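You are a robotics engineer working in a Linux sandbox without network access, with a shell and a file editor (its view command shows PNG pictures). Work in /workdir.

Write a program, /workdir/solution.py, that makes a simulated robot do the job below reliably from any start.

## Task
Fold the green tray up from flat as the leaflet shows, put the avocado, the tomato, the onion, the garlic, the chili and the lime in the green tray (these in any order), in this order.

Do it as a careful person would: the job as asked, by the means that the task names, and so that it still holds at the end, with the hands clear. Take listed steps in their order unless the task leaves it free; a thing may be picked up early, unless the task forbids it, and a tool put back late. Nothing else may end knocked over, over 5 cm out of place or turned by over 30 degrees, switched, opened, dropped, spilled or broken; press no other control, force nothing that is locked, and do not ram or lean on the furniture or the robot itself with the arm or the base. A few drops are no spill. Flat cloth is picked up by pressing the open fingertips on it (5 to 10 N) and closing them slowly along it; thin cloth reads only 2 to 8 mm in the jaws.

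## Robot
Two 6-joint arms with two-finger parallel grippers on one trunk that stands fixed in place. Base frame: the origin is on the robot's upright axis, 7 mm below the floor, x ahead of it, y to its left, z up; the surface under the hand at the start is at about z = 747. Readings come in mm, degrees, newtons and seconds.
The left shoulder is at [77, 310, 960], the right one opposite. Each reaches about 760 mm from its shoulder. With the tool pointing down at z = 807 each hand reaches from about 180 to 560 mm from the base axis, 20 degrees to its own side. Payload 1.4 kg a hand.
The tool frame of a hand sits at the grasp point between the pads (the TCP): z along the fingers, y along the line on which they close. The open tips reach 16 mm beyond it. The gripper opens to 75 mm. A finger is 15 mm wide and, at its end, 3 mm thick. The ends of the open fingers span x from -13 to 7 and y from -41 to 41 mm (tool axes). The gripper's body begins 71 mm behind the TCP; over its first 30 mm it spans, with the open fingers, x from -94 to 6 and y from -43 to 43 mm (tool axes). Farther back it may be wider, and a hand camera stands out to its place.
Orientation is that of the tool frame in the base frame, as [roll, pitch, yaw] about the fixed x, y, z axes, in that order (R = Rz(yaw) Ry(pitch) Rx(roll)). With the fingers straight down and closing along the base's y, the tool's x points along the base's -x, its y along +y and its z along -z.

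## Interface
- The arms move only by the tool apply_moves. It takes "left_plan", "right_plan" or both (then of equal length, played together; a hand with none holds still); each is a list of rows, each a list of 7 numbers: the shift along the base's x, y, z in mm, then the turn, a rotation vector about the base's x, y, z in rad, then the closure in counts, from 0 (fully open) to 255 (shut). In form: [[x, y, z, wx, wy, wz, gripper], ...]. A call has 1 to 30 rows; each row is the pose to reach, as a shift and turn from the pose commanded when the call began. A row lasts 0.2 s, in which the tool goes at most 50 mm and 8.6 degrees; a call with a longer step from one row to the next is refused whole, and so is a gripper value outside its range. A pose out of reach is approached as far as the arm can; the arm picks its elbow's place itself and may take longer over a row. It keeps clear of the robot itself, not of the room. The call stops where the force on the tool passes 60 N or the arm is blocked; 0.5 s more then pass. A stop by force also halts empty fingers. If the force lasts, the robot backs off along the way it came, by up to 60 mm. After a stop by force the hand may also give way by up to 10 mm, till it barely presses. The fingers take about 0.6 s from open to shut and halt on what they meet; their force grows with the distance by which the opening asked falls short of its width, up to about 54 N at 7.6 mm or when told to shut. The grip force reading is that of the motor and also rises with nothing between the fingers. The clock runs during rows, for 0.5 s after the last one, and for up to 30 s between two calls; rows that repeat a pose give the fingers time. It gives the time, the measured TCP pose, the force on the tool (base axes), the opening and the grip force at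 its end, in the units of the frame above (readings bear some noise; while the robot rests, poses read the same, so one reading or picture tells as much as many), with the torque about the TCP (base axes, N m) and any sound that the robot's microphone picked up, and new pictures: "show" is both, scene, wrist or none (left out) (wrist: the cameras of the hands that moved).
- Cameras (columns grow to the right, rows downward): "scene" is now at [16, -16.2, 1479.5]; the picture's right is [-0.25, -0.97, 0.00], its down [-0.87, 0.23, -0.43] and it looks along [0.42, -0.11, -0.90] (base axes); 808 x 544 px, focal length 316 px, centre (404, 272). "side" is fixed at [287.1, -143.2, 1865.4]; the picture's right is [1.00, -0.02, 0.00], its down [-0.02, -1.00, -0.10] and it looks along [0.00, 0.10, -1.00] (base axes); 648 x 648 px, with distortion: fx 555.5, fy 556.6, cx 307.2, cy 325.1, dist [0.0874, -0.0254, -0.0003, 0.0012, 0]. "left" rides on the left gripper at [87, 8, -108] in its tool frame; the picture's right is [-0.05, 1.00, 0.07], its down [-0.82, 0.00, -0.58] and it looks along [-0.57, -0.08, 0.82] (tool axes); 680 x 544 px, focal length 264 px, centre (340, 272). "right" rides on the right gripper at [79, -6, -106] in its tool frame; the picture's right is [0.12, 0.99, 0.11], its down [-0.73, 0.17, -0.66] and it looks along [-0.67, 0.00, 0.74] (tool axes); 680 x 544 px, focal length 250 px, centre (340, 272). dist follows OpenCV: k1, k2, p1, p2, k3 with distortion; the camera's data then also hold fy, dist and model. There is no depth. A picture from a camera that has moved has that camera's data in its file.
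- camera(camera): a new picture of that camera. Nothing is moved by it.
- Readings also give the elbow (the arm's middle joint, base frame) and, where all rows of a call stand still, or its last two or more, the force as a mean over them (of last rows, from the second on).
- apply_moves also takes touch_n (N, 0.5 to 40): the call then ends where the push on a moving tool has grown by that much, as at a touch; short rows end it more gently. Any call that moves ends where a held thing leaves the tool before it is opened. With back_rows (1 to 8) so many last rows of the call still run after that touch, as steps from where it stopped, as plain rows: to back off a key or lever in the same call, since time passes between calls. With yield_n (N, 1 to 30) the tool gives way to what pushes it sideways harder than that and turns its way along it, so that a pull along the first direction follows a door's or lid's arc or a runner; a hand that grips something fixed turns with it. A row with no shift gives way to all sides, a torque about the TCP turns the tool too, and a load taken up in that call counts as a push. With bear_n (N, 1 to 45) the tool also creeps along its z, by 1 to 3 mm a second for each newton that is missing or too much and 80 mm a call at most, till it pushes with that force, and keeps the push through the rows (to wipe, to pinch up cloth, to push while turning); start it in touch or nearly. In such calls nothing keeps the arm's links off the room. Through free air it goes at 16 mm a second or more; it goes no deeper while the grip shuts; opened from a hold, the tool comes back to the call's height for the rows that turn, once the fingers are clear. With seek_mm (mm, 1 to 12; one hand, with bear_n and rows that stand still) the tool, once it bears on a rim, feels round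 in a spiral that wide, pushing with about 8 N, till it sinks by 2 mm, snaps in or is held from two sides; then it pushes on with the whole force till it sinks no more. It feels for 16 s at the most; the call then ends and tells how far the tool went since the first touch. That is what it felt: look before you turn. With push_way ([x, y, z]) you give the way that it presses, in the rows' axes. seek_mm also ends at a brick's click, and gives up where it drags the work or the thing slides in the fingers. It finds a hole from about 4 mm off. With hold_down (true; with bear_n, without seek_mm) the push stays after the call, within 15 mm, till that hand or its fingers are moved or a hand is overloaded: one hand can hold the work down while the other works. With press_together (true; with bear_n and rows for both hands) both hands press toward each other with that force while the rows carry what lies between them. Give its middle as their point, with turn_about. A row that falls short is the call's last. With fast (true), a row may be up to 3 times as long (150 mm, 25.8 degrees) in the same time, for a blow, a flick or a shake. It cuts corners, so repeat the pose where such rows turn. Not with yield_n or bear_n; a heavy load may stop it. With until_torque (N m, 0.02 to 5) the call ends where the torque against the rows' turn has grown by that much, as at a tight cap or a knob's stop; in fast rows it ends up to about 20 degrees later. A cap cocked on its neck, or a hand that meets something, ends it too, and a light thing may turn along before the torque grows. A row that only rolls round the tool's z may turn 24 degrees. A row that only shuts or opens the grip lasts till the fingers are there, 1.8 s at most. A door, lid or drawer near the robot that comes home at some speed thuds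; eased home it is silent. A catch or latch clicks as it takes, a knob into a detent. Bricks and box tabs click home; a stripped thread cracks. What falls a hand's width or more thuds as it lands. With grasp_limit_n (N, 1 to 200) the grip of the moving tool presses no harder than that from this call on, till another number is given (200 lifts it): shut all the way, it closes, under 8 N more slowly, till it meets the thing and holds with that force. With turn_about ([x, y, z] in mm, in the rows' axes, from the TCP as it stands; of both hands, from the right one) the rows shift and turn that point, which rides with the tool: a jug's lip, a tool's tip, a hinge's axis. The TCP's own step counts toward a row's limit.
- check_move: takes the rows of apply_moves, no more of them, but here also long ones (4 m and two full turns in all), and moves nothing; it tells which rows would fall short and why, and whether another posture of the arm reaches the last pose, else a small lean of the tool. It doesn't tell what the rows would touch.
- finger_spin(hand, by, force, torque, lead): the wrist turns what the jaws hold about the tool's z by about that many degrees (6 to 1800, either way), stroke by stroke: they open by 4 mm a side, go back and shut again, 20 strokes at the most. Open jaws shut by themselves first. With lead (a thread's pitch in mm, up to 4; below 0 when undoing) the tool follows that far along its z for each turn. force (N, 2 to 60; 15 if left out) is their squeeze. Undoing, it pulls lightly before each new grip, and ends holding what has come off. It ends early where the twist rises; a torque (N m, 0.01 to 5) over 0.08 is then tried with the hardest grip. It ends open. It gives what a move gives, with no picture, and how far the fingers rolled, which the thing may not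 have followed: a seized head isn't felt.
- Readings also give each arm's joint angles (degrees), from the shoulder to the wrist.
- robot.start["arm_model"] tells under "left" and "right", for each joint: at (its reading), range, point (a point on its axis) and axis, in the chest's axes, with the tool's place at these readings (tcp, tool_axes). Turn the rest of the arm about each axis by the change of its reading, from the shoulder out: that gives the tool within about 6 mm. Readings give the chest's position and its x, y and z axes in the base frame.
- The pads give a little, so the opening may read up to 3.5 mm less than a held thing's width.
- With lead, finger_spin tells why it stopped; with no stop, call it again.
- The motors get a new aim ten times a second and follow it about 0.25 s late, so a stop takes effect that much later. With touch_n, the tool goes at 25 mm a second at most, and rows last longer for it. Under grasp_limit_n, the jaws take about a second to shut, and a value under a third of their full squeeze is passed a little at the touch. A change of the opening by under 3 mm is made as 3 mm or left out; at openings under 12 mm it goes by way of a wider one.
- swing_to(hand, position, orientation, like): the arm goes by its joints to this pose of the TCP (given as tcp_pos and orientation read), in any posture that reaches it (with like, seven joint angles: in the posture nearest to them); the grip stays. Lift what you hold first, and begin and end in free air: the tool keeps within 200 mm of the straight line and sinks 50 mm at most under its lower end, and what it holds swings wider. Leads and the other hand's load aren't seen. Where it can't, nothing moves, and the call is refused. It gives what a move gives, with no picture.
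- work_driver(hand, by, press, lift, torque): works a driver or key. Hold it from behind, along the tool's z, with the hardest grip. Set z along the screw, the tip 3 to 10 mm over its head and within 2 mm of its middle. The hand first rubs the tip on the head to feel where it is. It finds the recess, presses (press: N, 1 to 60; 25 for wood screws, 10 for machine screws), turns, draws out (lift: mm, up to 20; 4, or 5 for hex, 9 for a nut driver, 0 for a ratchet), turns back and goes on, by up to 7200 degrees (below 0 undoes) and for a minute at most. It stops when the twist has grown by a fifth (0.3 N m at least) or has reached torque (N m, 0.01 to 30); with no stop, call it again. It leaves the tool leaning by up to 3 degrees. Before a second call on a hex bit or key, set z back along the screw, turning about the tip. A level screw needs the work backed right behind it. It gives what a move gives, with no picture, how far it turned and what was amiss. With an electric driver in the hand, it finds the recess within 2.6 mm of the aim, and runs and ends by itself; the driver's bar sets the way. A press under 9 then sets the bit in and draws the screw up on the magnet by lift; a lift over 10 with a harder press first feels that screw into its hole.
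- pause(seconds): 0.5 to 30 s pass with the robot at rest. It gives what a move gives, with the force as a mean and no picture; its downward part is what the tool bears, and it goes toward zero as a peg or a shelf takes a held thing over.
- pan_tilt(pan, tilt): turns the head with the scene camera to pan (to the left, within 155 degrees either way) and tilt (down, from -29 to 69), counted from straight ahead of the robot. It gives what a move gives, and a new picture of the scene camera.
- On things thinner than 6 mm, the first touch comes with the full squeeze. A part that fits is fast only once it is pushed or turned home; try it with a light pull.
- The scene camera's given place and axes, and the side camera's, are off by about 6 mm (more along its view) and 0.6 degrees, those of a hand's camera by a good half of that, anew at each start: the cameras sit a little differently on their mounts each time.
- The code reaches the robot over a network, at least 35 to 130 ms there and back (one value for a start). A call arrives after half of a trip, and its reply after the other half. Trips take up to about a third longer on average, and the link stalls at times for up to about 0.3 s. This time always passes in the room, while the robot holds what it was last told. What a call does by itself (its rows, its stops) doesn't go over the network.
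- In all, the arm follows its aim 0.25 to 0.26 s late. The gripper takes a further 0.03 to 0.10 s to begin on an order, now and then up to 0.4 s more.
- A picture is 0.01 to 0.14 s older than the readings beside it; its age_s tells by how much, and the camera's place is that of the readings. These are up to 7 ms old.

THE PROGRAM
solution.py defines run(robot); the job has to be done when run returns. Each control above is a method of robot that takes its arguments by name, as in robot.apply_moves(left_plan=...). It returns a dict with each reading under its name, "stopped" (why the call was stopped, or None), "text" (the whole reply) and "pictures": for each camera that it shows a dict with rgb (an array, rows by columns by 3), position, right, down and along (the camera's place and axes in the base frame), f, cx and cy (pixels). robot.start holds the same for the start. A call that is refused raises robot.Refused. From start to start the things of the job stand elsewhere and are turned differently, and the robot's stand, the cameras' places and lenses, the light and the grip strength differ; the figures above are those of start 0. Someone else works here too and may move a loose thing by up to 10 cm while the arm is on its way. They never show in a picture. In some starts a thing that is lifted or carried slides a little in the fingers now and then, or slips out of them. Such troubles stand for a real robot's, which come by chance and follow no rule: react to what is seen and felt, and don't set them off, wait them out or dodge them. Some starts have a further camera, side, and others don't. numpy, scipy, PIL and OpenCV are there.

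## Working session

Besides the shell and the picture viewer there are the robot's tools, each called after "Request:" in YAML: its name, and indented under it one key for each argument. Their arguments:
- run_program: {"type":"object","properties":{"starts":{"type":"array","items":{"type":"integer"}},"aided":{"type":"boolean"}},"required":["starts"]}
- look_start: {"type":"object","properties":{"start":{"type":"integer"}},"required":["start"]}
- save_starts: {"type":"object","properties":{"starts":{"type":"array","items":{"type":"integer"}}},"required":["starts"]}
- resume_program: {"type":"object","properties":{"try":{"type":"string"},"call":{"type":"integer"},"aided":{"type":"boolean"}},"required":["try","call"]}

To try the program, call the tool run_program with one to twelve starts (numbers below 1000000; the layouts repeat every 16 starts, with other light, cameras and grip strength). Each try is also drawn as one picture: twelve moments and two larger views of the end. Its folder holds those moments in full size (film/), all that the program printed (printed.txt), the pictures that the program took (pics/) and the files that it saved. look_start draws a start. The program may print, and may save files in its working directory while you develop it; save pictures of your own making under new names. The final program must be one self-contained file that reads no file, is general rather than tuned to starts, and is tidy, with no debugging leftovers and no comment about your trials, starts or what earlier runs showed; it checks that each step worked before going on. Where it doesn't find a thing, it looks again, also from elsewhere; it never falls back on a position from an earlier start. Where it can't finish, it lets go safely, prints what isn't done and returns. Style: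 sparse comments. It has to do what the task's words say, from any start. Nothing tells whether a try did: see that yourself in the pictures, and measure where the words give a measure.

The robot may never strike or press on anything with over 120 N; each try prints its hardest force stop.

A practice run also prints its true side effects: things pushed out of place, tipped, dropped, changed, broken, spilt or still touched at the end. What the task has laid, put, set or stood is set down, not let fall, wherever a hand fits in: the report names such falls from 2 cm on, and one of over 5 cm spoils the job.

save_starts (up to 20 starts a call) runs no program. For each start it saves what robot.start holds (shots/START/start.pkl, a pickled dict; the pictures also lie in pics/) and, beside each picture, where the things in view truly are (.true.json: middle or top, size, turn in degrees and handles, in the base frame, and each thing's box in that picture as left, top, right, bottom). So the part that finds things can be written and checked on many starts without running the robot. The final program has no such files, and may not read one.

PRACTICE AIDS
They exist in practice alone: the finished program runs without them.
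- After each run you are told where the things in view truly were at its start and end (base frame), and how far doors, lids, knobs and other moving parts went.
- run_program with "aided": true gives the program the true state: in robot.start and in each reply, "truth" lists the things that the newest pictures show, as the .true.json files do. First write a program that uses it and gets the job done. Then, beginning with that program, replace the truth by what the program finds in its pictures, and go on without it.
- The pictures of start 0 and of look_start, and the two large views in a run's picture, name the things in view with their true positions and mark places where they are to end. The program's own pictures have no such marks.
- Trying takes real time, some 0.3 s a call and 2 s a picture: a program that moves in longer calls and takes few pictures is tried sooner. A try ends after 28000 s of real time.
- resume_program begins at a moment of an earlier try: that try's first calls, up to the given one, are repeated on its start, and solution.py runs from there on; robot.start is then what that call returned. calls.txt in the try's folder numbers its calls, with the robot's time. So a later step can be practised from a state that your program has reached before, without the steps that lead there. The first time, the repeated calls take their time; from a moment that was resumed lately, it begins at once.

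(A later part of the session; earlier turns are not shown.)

```bash
cd /workdir && ls src dev && wc -l src/* && cat src/70_pick.py
```

```text
dev:
base.py
calfit.py
calfit2.py
calv.py
cam.py
chain.py
dry.py
e1.py
e10.py
e11.py
e12.py
e13.py
e14.py
e15.py
e16.py
e17.py
e18.py
e19.py
e2.py
e20.py
e21.py
e22.py
e23.py
e24.py
e25.py
e26.py
e27.py
e28.py
e29.py
e3.py
e30.py
e31.py
e32.py
e33.py
e34.py
e35.py
e36.py
e37.py
e38.py
e39.py
e4.py
e40.py
e41.py
e42.py
e43.py
e44.py
e45.py
e5.py
e6.py
e7.py
e8.py
e9.py
hook.py
last.sh
lg.sh
lib.py
mk.sh
mv.sh
off.py
ov.py
scan.py
servo.py
sheet.py
shots.py
st.py
stiff.py
sum.sh
tplan.py
tscene.py
tv.py
vis.py
wall.py

src:
00_geom.py
10_arm.py
20_card.py
30_est.py
40_motion.py
50_scene.py
55_slide.py
60_fold.py
70_pick.py
   87 src/00_geom.py
   73 src/10_arm.py
   80 src/20_card.py
  315 src/30_est.py
  199 src/40_motion.py
  234 src/50_scene.py
  106 src/55_slide.py
  302 src/60_fold.py
  191 src/70_pick.py
 1587 total
# ---------------------------------------------------------------- packing

SQUEEZE = {'tomato': 5, 'chili': 6, 'garlic': 8, 'lime': 8, 'onion': 10, 'avocado': 10}
CARRY = 102.  # height of a carried thing's middle
WALL_POINTS = np.array(box((-85, 85), range(-130, 131, 10), (20, 38, 55)) + box(range(-80, 81, 10), (-135, -125, 125, 135), (20, 38, 55)), float)
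Hold = namedtuple('Hold', 'cost at R point width')  # point: where the thing's middle lies in the hand


def hand_shape(arm, width):
    return hand_solids(*WORLD, width)[:4] + [LENS.placed(arm.lens, np.eye(3))]


def hand_gap(shape, p, R, points):
    local = (points - p) @ R
    return min(solid.gap(local).min(initial=99) for solid in shape)


def crowded(gap, wanted):
    return max(wanted - gap, 0) ** 2 / 8


def obstacles(body, but):
    origin, axes = body.belief.tray()
    others = [t for n, t in body.things.items() if n != but and n not in body.packed] + [t.placed(origin, axes) for t in body.packed.values()]
    return np.vstack([origin + WALL_POINTS @ axes.T] + [t.surface() for t in others])


def way_out(body, arm, hold):
    """The places and orientations by which a thing is lifted and drawn out in front of the leaflet."""
    level = body.belief.x[2]
    above = np.array([*(hold.at - 75 * hold.R[:, 2])[:2], level + CARRY])
    clear = np.array([np.clip(above[0], 330, 390), above[1], level + CARRY])
    return (above, hold.R), (clear, arm.reaching(clear))


def leaflet_gap(body, arm, hold, shape):
    if not body.leaflet:
        return np.inf
    (above, R), (clear, upright) = way_out(body, arm, hold)
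    poses = [(hold.at, R)] + [(above + t * (clear - above), turn(t * turn_of(upright @ R.T)) @ R) for t in (0, .25, .5)]
    corners, hand = body.leaflet.points, np.vstack([solid.points for solid in shape]) - hold.point
    frame = np.vstack([np.linspace(corners[i], corners[i + 1], 20) for i in (0, 2)])
    return min(min(body.leaflet.gap(at + hand @ R.T).min(), hand_gap(shape, at - R @ hold.point, R, frame)) for at, R in poses)


def plan_grasp(body, arm, thing, like=None):
    """The most upright grasp across the thing that is within reach and clear of everything else."""
    out, points, options = unit((thing.centre - arm.shoulder) * [1, 1, 0]), obstacles(body, thing.name), []
    points = points[norm(points - thing.centre) < 260]
    heading = np.degrees(np.arctan2(out[1], out[0]))
    for lean, swerve, spin in itertools.product(range(0, 70, 4), (0, 25, -25, 60, -60), range(-100, 101, 10)):
        R = turn(lean * np.cross(turn(swerve * Z) @ out, Z)) @ turn((heading + spin) * Z) @ DOWN
        askew = abs(R[:, 1] @ thing.axes[:, 0]) * (thing.radii[0] - thing.radii[1])
        change = 0 if like is None else min(norm(turn_of(R @ like.T)) / 10, 2)
        if lean or not swerve:
            options.append((lean / 5 + askew ** 2 / 4 + 25 * R[2, 1] ** 2 + (spin / 70) ** 2 + change, R))
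    best = Hold(90, *[None] * 4)
    arm.use(WORLD)
    for base, R in sorted(options, key=lambda o: o[0]):
        if base >= best.cost:
            break
        if arm.joints(thing.centre, R, 8 * Z)[1] < 4:
            continue
        span = 2 * thing.extent(R[:, 1])
        for play, depth in itertools.product((26, 14), (0, 8)):
            width = min(span + play, OPEN)
            shape, p = hand_shape(arm, width), thing.centre - depth * R[:, 2]
            p[2] = max(p[2], body.belief.x[2] + 3 - min((solid.points @ R[2]).min() for solid in shape))
            hold = Hold(0, thing.centre, R, (thing.centre - p) @ R, width)
            cost = (base + depth / 2 + crowded(width - span, 20) + crowded(-hold.point[0], -1) * 2 + crowded(-hold.point[2], -9) * 4
                    + crowded(arm.joints(p, R, 0 * Z)[1], 12) + crowded(hand_gap(shape, p, R, points), 10))
            if cost < best.cost:
                cost += crowded(leaflet_gap(body, arm, hold, shape), 25) / 2
                best = min(best, hold._replace(cost=cost), key=lambda h: h.cost)
    return best if best.at is not None else None


def plan_place(body, arm, held, width):
    """Where and how to set a held thing down, in the tray's frame. Each hand fills the tray from its own end."""
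    shape, others = hand_shape(arm, width), list(body.packed.values())
    points = np.vstack([WALL_POINTS] + [t.surface() for t in others])
    spots, options = np.array(box(range(-60, 61, 6), range(-100, 101, 8), [0]), float), []
    for yaw, lean in itertools.product(range(-30, 121, 30), (0, 14, 28)):
        R = turn(lean * np.cross(unit([3, -arm.side, 0]), Z)) @ turn(-arm.side * yaw * Z) @ DOWN
        thing = held.placed(-R @ held.centre, R)
        places = spots + (CARD + thing.extent(Z)) * Z
        gaps = [INSIDE[i] - abs(places[:, i]) - thing.extent(axis) for i, axis in enumerate((X, Y))]
        for other in others:
            away = (places - other.centre) * [1, 1, 0]
            gaps.append(norm(away) - other.extent(unit(away)) - thing.extent(unit(away)))
        costs = (np.maximum(10 - np.array(gaps), 0) ** 2).sum(0) / 8 + lean / 5 - (arm.side * places[:, 1] + abs(places[:, 0])) / 12
        options += [(cost, at, R) for cost, at in zip(costs, places)]
    best = Hold(np.inf, *[None] * 4)
    arm.use()
    for base, at, R in sorted(options, key=lambda o: o[0]):
        if base >= best.cost:
            break
        cost = base + crowded(hand_gap(shape, at - R @ held.centre, R, points), 8)
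        if cost < best.cost and arm.joints(at, R, held.centre)[1] > 8:
            best = Hold(cost, at, R, held.centre, width)
    if best.at is None:
        raise Failed('the tray is out of reach')
    return best


def settle(arm, at, R, way):
    """Comes the last bit of the way to a place, making up for the joints' friction. Tells whether it got there."""
    arm.to(at - way, R, step=15)
    if arm.to(at + np.clip(at - way - arm.where(), -4, 4), step=6, touch_n=12) and norm(arm.where() - at) > 12:
        return False
    if arm.force()[2] > 5:
        arm.to(arm.where() + 1.5 * Z, step=5)
    return True


def pick(body, arm, thing):
    """Takes a thing up after a close look at it. Returns it in the tool's frame, or None."""
    hold = plan_grasp(body, arm, thing)
    arm.use(WORLD).to(way_out(body, arm, hold)[1][0] + 30 * Z, way_out(body, arm, hold)[1][1], hold.point, width=OPEN, grasp_limit_n=200)
    for _ in range(5):
        (above, R), _ = way_out(body, arm, hold)
        arm.to(above, R, hold.point)
        body.things.update({n: t for n, t in (seen := identify(body, body.view(arm.hand))).items() if n == thing.name or t.doubt < 1.3})
        if thing.name not in seen:
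            body.empty_spots.append(thing.centre)
            break
        thing = seen[thing.name]
        better = plan_grasp(body, arm, thing, hold.R)
        if not better:
            break
        hold = better
        if norm(way_out(body, arm, hold)[0][0] - above) < 14 and norm(turn_of(hold.R @ R.T)) < 25:
            arm.point, arm.width = hold.point, hold.width
            if settle(arm, hold.at, hold.R, 50 * hold.R[:, 2]):
                arm.grip(0, SQUEEZE[thing.name])
            held = thing.seen_from(*arm.tool())
            held.centre[1] = 0
            arm.add(hold.at + 15 * Z, step=8)
            break
    for at, R in way_out(body, arm, hold):
        arm.to(at, R, step=25)
    return held if arm.width == 0 and arm.opening() > 10 else None


def place(body, arm, held):
    """Sets a held thing down on the tray's floor."""
    belief, span = body.belief, arm.opening()
    for _ in range(3):
        spot = plan_place(body, arm, held, min(span + 11, OPEN))
        arm.to([*spot.at[:2], CARRY], spot.R, spot.point, step=25)
        if arm.opening() < 10:
            return False
        if not body.look(arm.hand, 4).fits:
            find_tray(body)
        elif not strayed(belief, arm.frame):
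            arm.use().point = spot.point
            if settle(arm, spot.at - Z, spot.R, (spot.at[2] - CARRY + 10) * Z):
                break
            body.packed['in the way'] = held.placed(spot.at - spot.R @ spot.point, spot.R)
            arm.to([*spot.at[:2], CARRY], step=15)
    arrived = arm.opening() > 10
    arm.grip(spot.width, SQUEEZE[held.name])
    arm.to(spot.at - 40 * spot.R[:, 2], step=10)
    if arrived:
        body.packed[held.name] = held.placed(spot.at - spot.R @ spot.point, spot.R)
        body.things[held.name] = body.packed[held.name].placed(*belief.tray())
    return arrived


def pack_one(body, tries):
    """Packs the thing that is easiest to take."""
    choices = []
    for name, thing in body.things.items():
        arm = body.arms[1 if thing.centre[1] > 0 else -1]
        if name not in body.packed and tries[name] < 6 and (hold := plan_grasp(body, arm, thing)):
            choices.append((hold.cost + 8 * tries[name] - thing.radii[0] / 3, name, arm))
    if choices:
        _, name, arm = min(choices)
        tries[name] += 1
        if held := pick(body, arm, body.things[name]):
            place(body, arm, held)


def pack(body):
    tries = dict.fromkeys(KINDS, 0)
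    survey(body)
    for _ in until(lambda: set(KINDS) <= set(body.packed), range(20), 'not everything is in the tray'):
        pack_one(body, tries)
        survey(body)
```

```bash
cd /workdir && cat src/00_geom.py src/10_arm.py src/40_motion.py
```

```text
"""Folds the green tray as the leaflet shows and packs the six vegetables into it. Units: mm, degrees, N."""
import itertools
import re
from collections import namedtuple

import cv2
import numpy as np
from scipy.ndimage import grey_erosion, uniform_filter1d
from scipy.optimize import least_squares
from scipy.spatial import ConvexHull
from scipy.spatial.transform import Rotation

HANDS = ('left', 'right')
SIDE = {'left': 1, 'right': -1}
HAND_ON = {1: 'left', -1: 'right'}
X, Y, Z = np.eye(3)
DOWN = np.diag([-1., 1., -1.])
RAD = np.pi / 180


class Failed(Exception):
    pass


# ---------------------------------------------------------------- geometry

def sin(a):
    return np.sin(np.radians(a))


def cos(a):
    return np.cos(np.radians(a))


def norm(v):
    return np.linalg.norm(v, axis=-1)


def unit(v):
    return np.asarray(v, float) / (norm(v)[..., None] + 1e-12)


def dot(a, b):
    return np.sum(a * b, axis=-1)


def turn(rotvec):
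    return cv2.Rodrigues(np.radians(np.asarray(rotvec, float)))[0]


def turn_of(R):
    return np.degrees(Rotation.from_matrix(R).as_rotvec())


def box(xs, ys, zs):
    return [(x, y, z) for x in xs for y in ys for z in zs]


BALL = unit(np.array([v for v in box(*[range(-2, 3)] * 3) if max(map(abs, v)) == 2]))


class Solid:
    """A convex body."""

    def __init__(self, points, planes=None):
        self.points = np.array(points, float)
        self.planes = np.unique(ConvexHull(points).equations.round(5), axis=0) if planes is None else planes

    def placed(self, p, R):
        normals = self.planes[:, :3] @ R.T
        return Solid(self.points @ R.T + p, np.c_[normals, self.planes[:, 3] - normals @ p])

    def entry(self, origin, rays, grow=0.):
        """Where each ray enters the body, in ray lengths; inf for a miss."""
        slope = rays @ self.planes[:, :3].T + 1e-9
        t = (grow - self.planes[:, :3] @ origin - self.planes[:, 3]) / slope
        near = np.where(slope < 0, t, 0).max(-1)
        return np.where(np.maximum(near, 0) < np.where(slope > 0, t, np.inf).min(-1), near, np.inf)

    def gap(self, points):
        return (points @ self.planes[:, :3].T + self.planes[:, 3]).max(-1)


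def first_hit(solids, origin, rays, grow=0.):
    return np.min([s.entry(origin, rays, grow) for s in solids], axis=0)


# ---------------------------------------------------------------- arms

JOINT_RANGE = np.array([[-148, 173], [-88, 118], [14, 175], [-88, 88], [2, 178], [-118, 118]], float)
SERVO_GIVE = np.array([.16, .14, .17, 4., 4.1, 6.])  # degrees per N m
CHEST = np.array([0, 0, 960.])
UPPER_ARM, FOREARM, WRIST, ELBOW_BEND = 264., 252.3, 74., 13.76
TCP_FROM_WRIST = np.array([44.5, 0, 166.3])
FINGER = {s: Solid(box((-5, 6), (0, 3 * s), [16]) + box((-72, 6), (0, 25 * s), [-62])) for s in (1, -1)}
PALM = Solid(box((-94, 6), (-43, 43), (-62, -104)))
CUFF = Solid(box((-78, -10), (-34, 34), (-104, -235)))
CAMERA = Solid(box((55, 110), (-30, 30), (-95, -140)))
LENS = Solid(np.vstack([12 * BALL, box([-85], (-12, 12), (-30, -55))]))  # with its bracket, from the camera's place


def forward(hand, q):
    """Tool place and axes, and a point and the axis of each joint."""
    s = SIDE[hand]
    out = np.array([cos(q[0]), -s * sin(q[0]), 0])
    across = np.array([-out[1], out[0], 0])
    pitch = q[1] + q[2] + q[3]
    upper, fore, wrist, pivot = (out * sin(a) + Z * cos(a) for a in (q[1], q[1] + q[2] - ELBOW_BEND, pitch, pitch - 90))
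    points = np.cumsum([CHEST + [60, 300 * s, 0], 20 * out, UPPER_ARM * upper, FOREARM * fore, WRIST * wrist, 0 * Z], 0)
    z = wrist * sin(q[4]) - s * across * cos(q[4])
    R = np.column_stack([-pivot, np.cross(pivot, z), z]) @ turn(-s * q[5] * Z)
    return points[5] + R @ TCP_FROM_WRIST, R, points, np.array([-s * Z, across, across, across, s * pivot, -s * z])


def inverse(hand, p, R):
    s = SIDE[hand]
    w = p - R @ TCP_FROM_WRIST - CHEST - [60, 300 * s, 0]
    out = unit([w[0], w[1], 0])
    z = R[:, 2]
    pitch = np.arctan2(z @ out, z[2]) % (2 * np.pi)
    r, h = w @ out - WRIST * np.sin(pitch) - 20, w[2] - WRIST * np.cos(pitch)
    c = (r * r + h * h - UPPER_ARM ** 2 - FOREARM ** 2) / (2 * UPPER_ARM * FOREARM)
    bend = np.arccos(np.clip(c, -1, 1))
    shoulder = np.arctan2(r, h) - np.arctan2(FOREARM * np.sin(bend), UPPER_ARM + FOREARM * np.cos(bend))
    elbow = bend + ELBOW_BEND * RAD
    pivot = np.sin(pitch) * Z - np.cos(pitch) * out
    return np.degrees([-s * np.arctan2(out[1], out[0]), shoulder, elbow, pitch - shoulder - elbow,
                       np.pi / 2 + s * np.arcsin(z[1] * out[0] - z[0] * out[1]),
                       s * np.arctan2(-R[:, 1] @ pivot, -R[:, 0] @ pivot)])


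def slack(q):
    return np.minimum(q - JOINT_RANGE[:, 0], JOINT_RANGE[:, 1] - q).min()


def torques(hand, q, force, moment):
    """Joint torques from the arm's own weight, and from a wrench at the tool."""
    p, R, points, axes = forward(hand, q)
    masses = ((1.3, points[1:3].mean(0), 2), (1., points[2:4].mean(0), 3), (.45, points[3], 3), (.4, points[4], 4),
              (.8, p - 106 * R[:, 2], 6))
    sink = np.cross(axes, Z)
    weight = sum(9.81 * m * dot(sink, c - points) * (np.arange(6) < n) for m, c, n in masses)
    return weight / 1000, dot(axes, np.cross(p - points, force)) / 1000 + axes @ moment


def hand_solids(p, R, width):
    return [FINGER[s].placed(p + s * width / 2 * R[:, 1], R) for s in (1, -1)] + [b.placed(p, R) for b in (PALM, CUFF, CAMERA)]


def link_solids(hand, q):
    points = forward(hand, q)[2]
    ball = 42 * unit(np.array(box((-1, 1), (-1, 1), (-1, 1)) + [X, Y, Z, -X, -Y, -Z]))
    return [Solid(np.vstack([a + ball, b + ball])) for a, b in zip(points[1:4], points[2:5])]


def read_pose(reading, hand):
    return (np.array(reading[hand + '_tcp_pos'], float),
            Rotation.from_euler('xyz', reading[hand + '_orientation'], degrees=True).as_matrix())


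# ---------------------------------------------------------------- moving

OPEN = 75.
TIP, CORNER = np.array([.5, 0, 16.]), np.array([5, 0, 16.])
WORLD = 0 * Z, np.eye(3)
Row = namedtuple('Row', 'p R width push step')


class Arm:
    """Moves a point of the tool through waypoints, which are given in a frame and inherit what they leave out."""

    def __init__(self, body, hand):
        self.body, self.hand, self.side = body, hand, SIDE[hand]
        self.command, self.width, self.adrift = Row(*read_pose(body.reading, hand), OPEN, 0 * Z, 40.), OPEN, False
        self.frame, self.point, self.R, self.queue, self.stance = WORLD, TIP, DOWN, [], None
        self.shoulder, self.sideways = CHEST + [60, 300 * self.side, 0], turn(-90 * self.side * Z) @ DOWN
        self.lens = (body.reading['pictures'][hand]['position'] - self.command.p) @ self.command.R

    @property
    def other(self):
        return self.body.arms[-self.side]

    def opening(self):
        return self.body.reading[self.hand + '_grip_width']

    def force(self):
        return self.body.reading[self.hand + '_wrist_force'] @ self.frame[1]

    def tool(self):
        return self.body.belief.tool(self.hand, self.body.reading)

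    def where(self):
        (p, R), (origin, axes) = self.tool(), self.frame
        return (p + R @ self.point - origin) @ axes

    def use(self, frame=None):
        """Takes waypoints in this frame from now on; by default that of the tray as it now stands."""
        frame = frame or self.body.belief.tray()
        self.frame, self.R, self.point = frame, frame[1].T @ self.frame[1] @ self.R, TIP
        return self

    def joints(self, at, R, point=TIP, push=0 * Z):
        origin, axes = self.frame
        return self.body.belief.joints_for(self.hand, origin + axes @ (at - R @ point), axes @ R, axes @ push, point)

    def row(self, at, R, push, step=40.):
        """The command for a waypoint. Where the arm is too short, the hand leans away from the shoulder."""
        origin, axes = self.frame
        pivot = unit(np.cross(origin + axes @ at - self.shoulder, Z)) @ axes
        for lean in range(40):
            q, room = self.joints(at, turn(lean * pivot) @ R, self.point, push)
            if room > 3:
                return Row(*forward(self.hand, q)[:2], self.width, axes @ push, step)
        raise Failed('a place is out of reach for the %s arm' % self.hand)

    def reaching(self, at, R=DOWN):
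        """The orientation R, leant away from the shoulder as far as it takes to reach a point in the room."""
        away = (at - self.shoulder) * [1, 1, 0]
        return turn(np.clip((norm(away) - 435) / 4, 0, 55) * np.cross(unit(away), Z)) @ R

    def add(self, at, R=None, point=None, push=0 * Z, width=None, step=40.):
        self.R = self.R if R is None else R
        self.point = self.point if point is None else point
        self.width = self.width if width is None else width
        self.stance = None
        self.queue.append(self.row(at, self.R, push, step))

    def to(self, at, R=None, point=None, push=0 * Z, width=None, step=40., **options):
        self.add(at, R, point, push, width, step)
        return self.run(**options)

    def brace(self, at, press):
        """Presses on a spot, and from now on answers every sideways push of the other hand with an equal one."""
        self.to(at, push=-press * Z, step=8)
        self.stance = at, press

    def answer(self, push):
        (at, press), push = self.stance, push * [1, 1, 0] @ self.frame[1]
        return self.row(at, self.R, -max(norm(push) - 2, 0) * unit(push) - press * Z)

    def steady(self):
        """Draws what it presses on back to where that lay."""
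        for force in (2, 3, 4.5, 6, 8) if self.stance else ():
            astray = self.frame[1] @ (self.where() - self.stance[0]) * [1, 1, 0]
            if norm(astray) < 9:
                break
            self.body.play({self: [self.answer((2 + force * share) * unit(astray)) for share in (.5, 1, 1, 1, 1, .5, 0)]})

    def grip(self, width, force):
        self.width = width
        self.queue.append(self.command._replace(width=width))
        self.run(grasp_limit_n=force)
        return self.opening()

    def rows(self):
        rows = [self.command]
        for end in self.queue:
            start = rows[-1]
            spin = turn_of(end.R @ start.R.T)
            need = norm(end.p - start.p) / end.step, norm(spin) / np.clip(end.step / 2.5, 2, 8), norm((end.push - start.push)[:2]) / 3
            for t in np.linspace(0, 1, 2 + int(max(need) - 1e-6))[1:]:
                rows.append(end._replace(p=start.p + t * (end.p - start.p), R=turn(t * spin) @ start.R,
                                         push=start.push + t * (end.push - start.push)))
        return rows[1:]

    def run(self, **options):
        """Plays the waypoints. Returns whether a touch that was asked for ended them."""
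        while self.queue:
            rows = self.rows()
            plans, self.queue = {self: rows[:30]}, rows[30:]
            if self.other.stance and any(row.push[:2].any() for row in [self.command] + rows[:30]):
                plans[self.other] = [self.other.answer(row.push) for row in rows[:30]]
            reply = self.body.play(plans, **options)
            if 'held thing left' in reply['text']:
                row = re.search(r'stopped in row (\d+)', reply['text'])
                self.queue = rows[min(int(row[1]) if row else 30, len(rows)) - 1:]
                if self.other.stance:
                    self.other.brace(*self.other.stance)
            elif reply['stopped']:
                self.queue = []
                if 'touch_n' not in options:
                    raise Failed(reply['stopped'])
                return True
        return False

    def rise(self, height):
        """Goes straight up till the fingertips are at least that high over the table."""
        if self.stance:
            self.to(self.stance[0] + 4 * Z, step=3)
        self.use(WORLD)
        at, level = self.where(), self.body.belief.tray()[0][2] + height
        if at[2] < level - 5:
            self.to([at[0], at[1], level])

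    def park(self):
        self.rise(130)
        rest = np.array([300, 470 * self.side, self.body.belief.tray()[0][2] + 210])
        if norm(self.where() - rest) > 15:
            self.to(rest, DOWN)


class Body:
    def __init__(self, robot):
        self.robot, self.reading, self.belief = robot, robot.start, Belief()
        self.arms = {SIDE[hand]: Arm(self, hand) for hand in HANDS}
        self.clicks, self.things, self.packed, self.empty_spots = 0, {}, {}, []
        self.leaflet = self.table_edge = self.workplace = self.stage = None

    def call(self, control, **arguments):
        reply = getattr(self.robot, control)(**arguments)
        if 'time_s' in reply:
            self.reading = reply
        self.clicks += sum(line.count('click') for line in reply['text'].splitlines() if line.startswith('heard'))
        return reply

    def play(self, plans, **options):
        for arm, rows in plans.items():
            options[arm.hand + '_plan'] = [[*(row.p - arm.command.p), *(turn_of(row.R @ arm.command.R.T) * RAD),
                                            255 * (1 - row.width / OPEN)] for row in rows]
        before, reply = self.reading, self.call('apply_moves', **options)
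        for arm, rows in plans.items():
            arm.command = rows[-1]
        for arm in self.arms.values():
            arm.adrift |= bool(reply['stopped']) or arm.hand + ' hand out of reach' in reply['text']
            if reply['stopped'] or arm.adrift and norm(arm.force()) < 4:
                arm.command = Row(*read_pose(before if arm.stance else reply, arm.hand), arm.command.width, 0 * Z, 40.)
                arm.adrift = arm.tool()[0][2] < self.belief.x[2] + 85
        return reply

    def run_both(self):
        """Plays both arms' waypoints together, one to a row."""
        plans = {arm: arm.queue for arm in self.arms.values()}
        for arm in plans:
            arm.queue = []
        for i in range(0, max(map(len, plans.values())), 30):
            if stop := self.play({arm: rows[i:i + 30] for arm, rows in plans.items()})['stopped']:
                raise Failed(stop)

    def park(self):
        for arm in sorted(self.arms.values(), key=lambda a: -a.tool()[0][2]):
            arm.park()

    def let_go(self):
        for arm in self.arms.values():
            arm.queue, arm.stance = [], None
        for arm in self.arms.values():
            if arm.opening() > 4:
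                arm.grip(min(arm.opening() + 25, OPEN), 200)
        self.park()

    def view(self, camera):
        return self.belief.place(View(camera, {**self.reading, **self.call('camera', camera=camera)}))

    def look(self, camera, shift=.5, ranges=None):
        view = self.view(camera)
        self.belief.update(view, shift, ranges)
        return view
```

```bash
cd /workdir && cat src/50_scene.py dev/hook.py dev/e45.py dev/mk.sh /tmp/t4.py
```

```text
# ---------------------------------------------------------------- the table and the things on it

# Half length, half width, height over width; redness and blueness beside the card's, brightness beside the table's.
KINDS = {'garlic': (23, 23, .8, (.47, .24, .1)), 'avocado': (44, 28, .95, (.36, 0, -1.05)),
         'tomato': (27, 27, .78, (1.35, -.25, -1)), 'onion': (26, 26, 1, (1.04, .4, -1.15)),
         'lime': (27, 23, .96, (.29, -.7, 0)), 'chili': (32, 12, .85, (0, -.36, -.4))}
DECK_HIDES = 210.  # up to this x the robot's own deck hides the table from the head
LEAFLET_UP = np.array([sin(30), 0, cos(30)])
LEAFLET = Solid([y * Y + v * LEAFLET_UP for y in (-214, 214) for v in (0, 306)] + box([190], (-214, 214), [0]))
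LEAFLET_INK = np.array([y * Y + v * LEAFLET_UP for y, v in ((-128.5, 64), (25, 71), (155, 193))])


def disc(radius):
    return cv2.getStructuringElement(cv2.MORPH_ELLIPSE, (2 * int(radius) + 1,) * 2)


def unlikeness(colours):
    return np.stack([norm((colours - np.float32(kind[3])) * np.float32([1, .7, .4])) for kind in KINDS.values()], -1)


def search_tray(belief, view):
    """Finds the tray, as far as it is folded, anywhere in a picture of the head camera."""
    level, pitch = belief.x[2], 6
    xs, ys = np.arange(-60, 1000, pitch), np.arange(-750, 751, pitch)
    plane = np.reshape(box(xs, ys, [level]), (len(xs), len(ys), 3))
    red = sample(view.colour[..., 0], view.project(plane))
    card = np.percentile(red[40:-50, 60:-60], 8)
    green = (np.clip((card + .24 - red) / .1, -1, 1) * view.shows(plane)).astype(np.float32)
    best = -np.inf, None
    for yaw in range(-90, 90, 2):
        shape = np.zeros((101, 101), np.uint8)
        for solid in panel_solids(pose_panels(belief.x[:3], turn(yaw * Z), belief.x[belief.FOLD])):
            flat = (view.on_level(view.project(solid.points), level) - belief.x[:3])[:, 1::-1] / pitch + 50
            cv2.fillConvexPoly(shape, cv2.convexHull(flat.round().astype(np.int32)), 1)
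        pattern = 2 * shape.astype(np.float32) - cv2.dilate(shape, disc(5))
        _, score, _, (col, row) = cv2.minMaxLoc(cv2.matchTemplate(green, pattern, cv2.TM_CCORR))
        best = max(best, (score / abs(pattern).sum(), (xs[row + 50], ys[col + 50], yaw)))
    if best[0] > .4:
        belief.forget(belief.TRAY[[0, 1, 3]], [25, 25, 6], best[1])
    return best[0] > .4


def find_leaflet(view, level):
    """The leaflet's board, placed by its three dark green drawings."""
    ink = cv2.erode((view.colour[..., 0] < view.card[0] + .24).astype(np.uint8), disc(1))
    _, _, stats, centres = cv2.connectedComponentsWithStats(ink)
    areas = stats[:, cv2.CC_STAT_AREA] * (stats[:, cv2.CC_STAT_AREA] < 5000)
    triples = np.reshape(list(itertools.permutations(centres[areas >= max(60, np.sort(areas)[-12:][0])], 3)), (-1, 3, 2))
    seen = view.on_level(triples, level + LEAFLET_INK[:, 2:]) @ [1, 1j, 0]
    drawn = LEAFLET_INK @ [1, 1j, 0]
    spin = np.exp(1j * np.angle(seen @ np.conj(drawn - drawn.mean())))
    feet = seen - spin[:, None] * drawn
    error = feet.std(1) + 100 * (spin.real < .3)
    if error.min(initial=np.inf) < 15:
        foot = feet[error.argmin()].mean()
        return LEAFLET.placed(np.array([foot.real, foot.imag, level]), turn(np.angle(spin[error.argmin()], deg=True) * Z))


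def find_table_edge(belief, view):
    """The table's near edge as a direction into the table and a distance along that."""
    origin, card = belief.x[:3], view.cover(panel_solids(belief.panels()), 12).astype(np.float32)
    along, edges = np.arange(-400, 401, 10.), [(.06, X, DECK_HIDES)]
    for yaw in np.arange(-35, 35.1, .5):
        inward, sideways, _ = turn(yaw * Z).T
        points = origin - np.arange(90, 300, 2.)[:, None, None] * inward + along[:, None] * sideways
        uv = view.project(points)
        colours, plain = sample(view.colour, uv), ((sample(card, uv) == 0) & (points[..., 0] > DECK_HIDES))[2:-2]
        steps = np.sort(np.where(plain, norm(colours[4:] - colours[:-4]), 9), axis=1)
        step = steps[np.arange(len(steps)), plain.sum(1) // 4] * (plain.sum(1) > 25)
        edges.append((step.max(), inward, points[2 + step.argmax(), 0] @ inward))
    return max(edges, key=lambda e: e[0])[1:]


class Thing:
    """A vegetable, taken as an ellipsoid."""

    def __init__(self, name, centre, axes, radii, doubt=0.):
        self.name, self.centre, self.axes, self.radii, self.doubt = name, centre, axes, radii, doubt

    def placed(self, p, R):
        return Thing(self.name, p + R @ self.centre, R @ self.axes, self.radii)

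    def seen_from(self, p, R):
        return self.placed(-p @ R, R.T)

    def extent(self, direction):
        return norm(direction @ self.axes * self.radii)

    def surface(self):
        return self.centre + BALL * self.radii @ self.axes.T

    def gap(self, points):
        d = points - self.centre
        return norm(d) * (1 - 1 / (norm(d @ self.axes / self.radii) + 1e-9))

    def graze(self, eye, rays):
        """By how much each ray misses the surface."""
        start, way = ((v @ self.axes) / self.radii for v in (eye - self.centre, rays))
        return self.gap(eye - rays * (way @ start / dot(way, way))[:, None])


def fit_thing(view, name, outline, middle, level):
    a, b, ratio, _ = KINDS[name]
    rays, at = view.rays(outline), view.on_level(middle, level + b * ratio)
    yaw = np.angle((((view.on_level(outline, at[2]) - at) @ [1, 1j, 0]) ** 2).sum(), deg=True) / 2

    def thing(shape):
        radii = np.exp(shape[[3, 4, 4]]) * [a, b, b * ratio]
        return Thing(name, np.array([*shape[:2], level + radii[2]]), turn(shape[2] * Z), radii)

    def misfit(shape):
        return np.r_[np.arcsinh(thing(shape).graze(view.eye, rays) / 1.5), 14 * shape[3:], 25 * (shape[3] - shape[4]), (shape[2] - yaw) / 100]

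    fit = least_squares(misfit, [*at[:2], yaw, .02, 0], x_scale=[1, 1, 5, .03, .03], max_nfev=30)
    found = thing(fit.x)
    found.doubt = np.mean(abs(fit.fun[:-4])) / 2 + 2 * abs(fit.x[3:]).sum()
    return found


def in_tray(belief, points, margin=0):
    origin, axes = belief.tray()
    return (abs((points - origin) @ axes)[..., :2] < INSIDE - margin).all(-1)


class Tabletop:
    """A picture, prepared for finding vegetables on the table and in the folded tray."""

    def __init__(self, view, belief, leaflet):
        self.view, self.level = view, belief.x[2]
        uv = np.stack(np.meshgrid(*map(np.arange, view.size)), -1)
        card, self.hidden = view.cover(panel_solids(belief.panels()), 3), view.cover(view.robot + [leaflet] * bool(leaflet), 5)
        self.colour = view.colour - np.float32([*view.card[:2], 0])
        self.grain = 3 if view.name in HANDS else 1
        table = self.table_colour(view.on_level(uv[::4, ::4], self.level) - belief.x[:3], ~(card | self.hidden)[::4, ::4])
        tray = in_tray(belief, view.on_level(uv, self.level + WALL), 3) & (belief.x[belief.FOLD].min() > 45)
        change = np.where(tray[..., None], self.colour * np.float32([1, 1, 0]), self.colour - table)
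        self.hidden |= card & ~tray
        self.colour = np.maximum(self.colour - table * np.float32(Z), np.float32([-9, -.8, -1.3]))
        self.bare = norm(cv2.blur(change, (3, 3)) * [1, 1, .3]) < .12
        self.bold = norm(change * [1, 1, .3]) > .21
        unlike = unlikeness(cv2.GaussianBlur(self.colour, (0, 0), self.grain))
        pale = (cv2.blur(change @ np.float32([0, 1.4, .6]), (3, 3)) > .07) & (change[..., 2] > -.5)
        pale = np.where(tray, self.bold & (unlike.argmin(-1) == 0), pale)
        self.masks = [pale, self.bold] + [self.bold & (unlike[..., 1:].argmin(-1) == k) & ~(pale & tray) for k in range(5)]

    def table_colour(self, spots, plain):
        """The colour that the bare table would have at each pixel."""
        small = self.colour[::4, ::4]
        plain = plain & (abs(spots[..., 0] - 150) < 450) & (abs(spots[..., 1]) < 800)
        sure = plain & (abs(spots[..., 0] - 180) < 280) & (abs(spots[..., 1]) < 520)
        table = usual = np.median(small[sure] if sure.sum() > 300 else small.reshape(-1, 3), axis=0)
        for tolerance, span in ((.1, 4), (.06, 2.5)):
            weights = (plain & (norm((small - table) * [1, 1, .35]) < tolerance)).astype(np.float32)[..., None]
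            sums = cv2.GaussianBlur(np.dstack([(small - usual) * weights, weights]), (0, 0), span * (1 + self.grain))
            table = usual + sums[..., :3] / (sums[..., 3:] + .01)
        return cv2.resize(table, tuple(self.view.size))

    def outlines(self):
        """The outlines of whatever stands out, both whole and split by colour."""
        for mask in self.masks:
            core = (mask & ~self.hidden).astype(np.uint8)
            core = cv2.morphologyEx(cv2.morphologyEx(core, cv2.MORPH_CLOSE, disc(self.grain)), cv2.MORPH_OPEN, disc(self.grain))
            core |= cv2.dilate(core, disc(2)) & (mask if mask is self.masks[0] else self.bold) & ~self.hidden
            for contour in cv2.findContours(core, cv2.RETR_LIST, cv2.CHAIN_APPROX_NONE)[0]:
                yield contour[::max(1, len(contour) // 50), 0], -cv2.contourArea(contour, oriented=True)

    def candidates(self):
        view = self.view
        for outline, area in self.outlines():
            middle = outline.mean(0)
            at, outward = view.on_level(middle, self.level + 20), unit(outline - middle)
            scale = view.f / ((at - view.eye) @ view.axes[:, 2])
            if not (200 < area / scale ** 2 < 12000 and 120 < at[0] < 950 and abs(at[1]) < 900):
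                continue
            beside, ring = (tuple(np.clip(outline + r * outward + .5, 0, view.size - 1).astype(int).T[::-1]) for r in (2.5, 14 * scale))
            free = view.inside(outline) & ~self.hidden[beside] & ~self.bold[beside]
            bare = (self.bare[ring] & ~self.hidden[ring]).sum() / max((~self.hidden[ring]).sum(), 1)
            unlike = unlikeness(np.median(sample(self.colour, (outline + middle) / 2), axis=0))
            for name, amiss in zip(KINDS, unlike):
                if free.mean() > .3 and bare > .3 and amiss < min(unlike.min() + .6, 1):
                    thing = fit_thing(view, name, (outline + .3 * outward)[free], middle, self.level)
                    thing.doubt += 1 - bare + .5 * (1 - free.mean()) + 1.5 * amiss
                    yield thing


def identify(body, view):
    """The vegetables in a picture, by name. Of two likely ones, that nearer to where it was last seen counts."""
    candidates, found = list(Tabletop(view, body.belief, body.leaflet).candidates()), {}
    for thing in candidates:
        if last := body.things.get(thing.name):
            thing.doubt += min(norm(thing.centre - last.centre) / 150, 1.2 if thing.name in body.packed else .3)
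        thing.doubt += sum(norm(thing.centre - spot) < 40 for spot in body.empty_spots)
    for thing in sorted(candidates, key=lambda t: t.doubt):
        if thing.doubt < 2.8 and all(min(other.gap(thing.centre), thing.gap(other.centre)) > 2 for other in found.values()):
            found.setdefault(thing.name, thing)
    return found


def head_views(body):
    """Turns the head to ever other views of the table, with the arms out of the way."""
    body.park()
    for pan, tilt, reach in ((0, 62, None), (25, 55, (230, 620)), (-25, 55, (420, 650))):
        for arm in body.arms.values() if reach else ():
            arm.use(WORLD).to([reach[0], reach[1] * arm.side, body.belief.x[2] + 230], DOWN)
        body.call('pan_tilt', pan=pan, tilt=tilt)
        yield body.view('scene')


def find_tray(body):
    for view in head_views(body):
        if search_tray(body.belief, view) and body.belief.update(view):
            return
    raise Failed('the tray was not found')


def survey(body):
    """Finds the tray, the leaflet, the table's edge and the vegetables."""
    belief, found = body.belief, {}
    for view in head_views(body):
        if not belief.update(view, 3) and search_tray(belief, view):
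            belief.update(view)
        body.leaflet = find_leaflet(view, belief.x[2]) or body.leaflet
        body.table_edge = body.table_edge or find_table_edge(belief, view)
        found.update({n: thing for n, thing in identify(body, view).items() if n not in found or thing.doubt < found[n].doubt})
        if body.leaflet and all(n in body.packed or n in found and found[n].doubt < 2 for n in KINDS):
            break
    for name, thing in found.items():
        if in_tray(belief, thing.centre):
            body.packed[name] = thing.seen_from(*belief.tray())
        else:
            body.packed.pop(name, None)
    body.things = {**{n: thing.placed(*belief.tray()) for n, thing in body.packed.items()}, **found}


import pickle, glob, time, sys
np.set_printoptions(precision=1, suppress=True, linewidth=220)
_log = None
def log(*a):
    global _log
    if _log is None: _log = open('log.txt', 'a')
    print(*a, file=_log, flush=True)
_print = print
def print(*a, **k):
    _print(*a, **k) if k else log('SAY', *a)
def short(n):
    if n[0] == 'wall': return 'B' if n[1] > 0 else 'F'
    if n[0] == 'ear': return ('l' if n[2] > 0 else 'r') + ('b' if n[1] > 0 else 'f')
    return ('L' if n[1] > 0 else 'R') + {'outer': 'o', 'rim': 't', 'inner': 'i'}[n[0]]
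def truename(n, flip):
    fb = lambda s: 'back' if s * flip > 0 else 'front'; lr = lambda s: 'left' if s * flip > 0 else 'right'
    if n[0] == 'wall': return 'green tray %s wall' % fb(n[1])
    if n[0] == 'ear': return 'green tray %s %s ear' % (lr(n[2]), fb(n[1]))
    return 'green tray %s %s' % (lr(n[1]), {'outer': 'outer wall', 'rim': 'wall top', 'inner': 'inner wall'}[n[0]])
_Body = Body
class Body(_Body):
    def __init__(self, robot):
        if robot.start['time_s']: robot.start['pictures'] = {h: {'position': 0 * Z} for h in HANDS}
        _Body.__init__(self, robot); self.n = 0; self.truth = {}; self.extra = {}; self.note(robot.start); self.resumed = False
        for f in ['/workdir/runs/%s/state2.pk' % SRC] if self.reading['time_s'] else []:
            with open(f, 'rb') as fh:
                try:
                    while True:
                        k, st = pickle.load(fh)
                        if st[0] == AT: best = st; self.resumed = True
                except EOFError: pass
            if self.resumed:
                self.n, self.truth, self.extra, bel, arms = best; self.belief.__dict__.update(bel)
                for s in arms:
                    a = self.arms[s]; a.__dict__.update(arms[s]); a.queue = []; a.command = Row(*a.command) if len(a.command) > 2 else Row(*a.command, a.width, 0 * Z, 40.)
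                k = self.extra.get('body')
                if k: self.clicks, self.table_edge = k[0], k[2]; self.leaflet = k[1] and Solid(*k[1]); self.things, self.packed = ({n: Thing(*v) for n, v in d.items()} for d in self.extra.get('things', ({}, {})))
                self.workplace = self.extra.get('workplace') or self.belief.tray(); self.stage = self.extra.get('stage')
                for s, a in self.arms.items():
                    if 'lens' not in arms[s]: r = robot.camera(camera=a.hand); p, R = read_pose(robot.start, a.hand); a.lens = (r['pictures'][a.hand]['position'] - p) @ R; globals()['AT'] += 1
                break
        assert self.resumed or not self.reading['time_s']
        import atexit; atexit.register(self.save); self.n = globals().get('AT', self.n) if self.resumed else 0
    def key(self): return (self.reading['time_s'], [round(v) for h in HANDS for v in self.reading[h + '_tcp_pos']])
    def save(self):
        self.extra['workplace'] = self.workplace; self.extra['stage'] = self.stage
        self.extra['body'] = self.clicks, self.leaflet and (self.leaflet.points, self.leaflet.planes), self.table_edge
        self.extra['things'] = [{n: (t.name, t.centre, t.axes, t.radii) for n, t in d.items()} for d in (self.things, self.packed)]
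        with open('state2.pk', 'ab') as f:
            pickle.dump((self.key(), (self.n, self.truth, self.extra, {k: v for k, v in self.belief.__dict__.items() if k != 'seen'},
                                      {s: {k: tuple(v) if k == 'command' else v for k, v in a.__dict__.items() if k not in ('body', 'queue')} for s, a in self.arms.items()})), f)
    def note(self, r):
        self.now = {t['name']: t for t in r.get('truth', [])}; self.truth.update(self.now)
    def call(self, control, **kw):
        self.save(); self.n += 1
        r = _Body.call(self, control, **kw); self.note(r)
        if control == 'apply_moves':
            f = sys._getframe(1)
            while f.f_code.co_name in ('run', 'to', 'grip', 'run_both', 'play', 'brace') and f.f_back.f_code.co_name != '<module>': f = f.f_back
            with open('moves.txt', 'a') as fh:
                for h in HANDS:
                    if h + '_plan' in kw: a = self.arms[SIDE[h]]; print('#%d' % self.n, f.f_code.co_name, h[0], a.where().round().astype(int), 'w%.1f' % a.opening(), 'g%.0f' % r[h + '_gripper_force'], a.force().round().astype(int), file=fh)
        extra = [l for l in r['text'].split('\n') if l and not l.startswith(('left_', 'right_', 'chest', 'head', 'time_s', 'left joints', 'right joints', 'taken', 'stops so far'))]
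        if r.get('stopped') and not extra: extra = ['STOP ' + r['stopped'][:60]]
        if extra and (control != 'check_move' or 'short' in r['text']): log('  #%d' % self.n, ' | '.join(extra).replace('the force on the tool changed by as much as was asked; the commanded pose now lies on the row\'s line, as far along as the tool got', 'touch').replace('out of reach, approached as far as the arm can', 'OOR')[:170])
        return r
    def play(self, plans, **o):
        r = _Body.play(self, plans, **o)
        with open('servo.txt', 'a') as fh:
            for a in plans: print(self.n, a.side, '%.1f' % norm(a.command.push), *('%.2f' % v for v in np.r_[inverse(a.hand, a.command.p, a.command.R), inverse(a.hand, *read_pose(r, a.hand)), r[a.hand + '_wrist_force']]), file=fh)
        return r
    def look(self, camera, shift=.5, ranges=None, tag=None):
        B = self.belief; before = B.x.copy(), B.cov.copy(), dict(B.card)
        v = _Body.look(self, camera, shift, ranges)
        r = dict(v.reading); pic = dict(r['pictures'][camera]); pic['rgb'] = cv2.imencode('.png', pic['rgb'], [cv2.IMWRITE_PNG_COMPRESSION, 1])[1]; r['pictures'] = {camera: pic}
        pickle.dump((camera, r, shift, ranges, before), open('look%03d.pk' % self.n, 'wb'))
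        self.report(tag or (lambda f: f.f_back.f_code.co_name if f.f_code.co_name == 'inspect' else '~' + f.f_code.co_name)(sys._getframe(1)), camera, '%d/%d' % (v.match.hits, v.match.misses), ranges)
        return v
    def view(self, camera):
        v = _Body.view(self, camera); B = self.belief
        if sys._getframe(1).f_code.co_name != 'look':
            r = dict(v.reading); pic = dict(r['pictures'][camera]); pic['rgb'] = cv2.imencode('.png', pic['rgb'], [cv2.IMWRITE_PNG_COMPRESSION, 1])[1]; r['pictures'] = {camera: pic}
            pickle.dump((camera, r, 3, None, (B.x.copy(), B.cov.copy(), dict(B.card))), open('view%03d.pk' % self.n, 'wb'))
        return v
    def peek(self, camera, tag=''):
        self.call('camera', camera=camera); self.report(tag, camera, '', None, False)
    def report(self, tag, camera, text, ranges, est=True):
        B = self.belief; t = self.truth.get('green tray'); flip = -1 if t and t['yaw'] > 0 else 1; out = []
        for n in HINGES:
            a = B.angle(*n); tr = self.now.get(truename(n, flip), {}).get('now'); old = self.extra.get(n, (0, 0))
            if (ranges and n in ranges) or abs(a - old[0]) > 2.5 or (tr is not None and (abs(tr - old[1]) > 1.5 or (est and abs(tr - a) > 5))):
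                out.append(short(n) + ('%.0f' % a if est else '') + ('' if tr is None else '(%.0f)' % tr)); self.extra[n] = a, old[1] if tr is None else tr
        if est: out.append('T%s' % B.x[:4].round(0).astype(int))
        if camera in HANDS:
            a = self.arms[SIDE[camera]]; p, R = a.tool(); o, T = B.tray()
            out.append('tip%s w%.0f F%s' % (((p + R @ a.point - o + (B.x[B.JITTER[:3]] if est else 0)) @ T).round(0).astype(int), a.opening(), a.force().round(0).astype(int)))
        log('#%d %s %s %s' % (self.n, tag, camera[0], text), *out)

_survey, _plan_slide, _identify, _pick, _place, _settle = survey, plan_slide, identify, pick, place, settle
def I(v): return str(np.round(v).astype(int).tolist()).replace(' ', '')
def err(body, g):
    t = body.truth.get('green tray'); off = body.belief.x[:3] - t['centre'] + 1.5 * Z if t else 0 * Z
    return I((g.centre - off - (body.truth[g.name]['centre'] if g.name in body.truth else 0))[:2])
def survey(body):
    _survey(body)
    log('#%d survey T' % body.n, I(body.belief.x[:4]), '' if body.leaflet else 'NOLEAF', *[(n[0].upper() if n in body.packed else n[0]) + err(body, g) + '%.1f' % g.doubt for n, g in sorted(body.things.items())])
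def plan_slide(body):
    r = _plan_slide(body); log('  plan', I(r[0]), I(r[-1])); return r
def identify(body, view):
    r = _identify(body, view); n = body.extra.get('target')
    if view.name in HANDS: log('#%d ~sees' % body.n, *([err(body, r[n]), I(2 * r[n].radii), '%.1f' % r[n].doubt] if n in r else ['NOT', list(r)]))
    return r
def pick(body, arm, thing):
    body.extra['target'] = thing.name; r = _pick(body, arm, thing); log('#%d pick' % body.n, thing.name, 'w%.1f' % arm.opening(), r and I(r.centre)); return r
def place(body, arm, held):
    r = _place(body, arm, held); log('#%d place' % body.n, r); return r
def settle(arm, at, R, way):
    r = _settle(arm, at, R, way); log('#%d ~settle' % arm.body.n, I(at), 'lean%.0f yaw%.0f' % (np.degrees(np.arccos(min(-R[2, 2], 1))), np.degrees(np.arctan2(-R[0, 1], R[1, 1]))), 'w%.0f' % arm.opening(), I(arm.where() - at), 'F' + I(arm.force()), r); return r
SRC,AT='083_start10',301
def run(robot):
    body=Body(robot)
    try: pack(body)
    except Failed as e: log('FAILED',e)
    body.let_go()
#!/bin/bash
cat /workdir/src/*.py /workdir/dev/hook.py "$@" > /workdir/solution.py
__name__='x'; exec(open('/workdir/dev/tv.py').read())
class R: pass
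for run in sorted(glob.glob('/workdir/runs/083_*')):
    f=sorted(glob.glob(run+'/view*.pk'))[-1]; B,v,leaf,edge,truth,off=load(f); B.update(v,3)
    r=R(); r.start=pickle.load(open('/workdir/shots/%s/start.pkl'%run.split('start')[1],'rb')); b=Body(r); b.belief=B; b.leaflet=leaf
    t0=time.time(); b.things=identify(b,v); print(run[14:],'%.1fs'%(time.time()-t0),end=' '); B.x[B.FOLD]=90
    for n,t in sorted(b.things.items()):
        t0=time.time(); arm=b.arms[1 if t.centre[1]>0 else -1]; h=plan_grasp(b,arm,t)
        print('|',n[0],'e%.0f d%.1f'%(norm((t.centre-off-truth[n]['centre'])[:2]),t.doubt),h and 'c%.0f L%.0f'%(h.cost,np.degrees(np.arccos(min(1,-h.R[2,2])))),'%.1fs'%(time.time()-t0),end=' ')
        s=plan_place(b,arm,t.seen_from(h.at-h.R@h.point,h.R),2*t.radii[1]+11); b.packed[n]=t.seen_from(h.at-h.R@h.point,h.R).placed(s.at-s.R@s.point,s.R); print(s.at[:2].astype(int).tolist(),end='')
    print()
```

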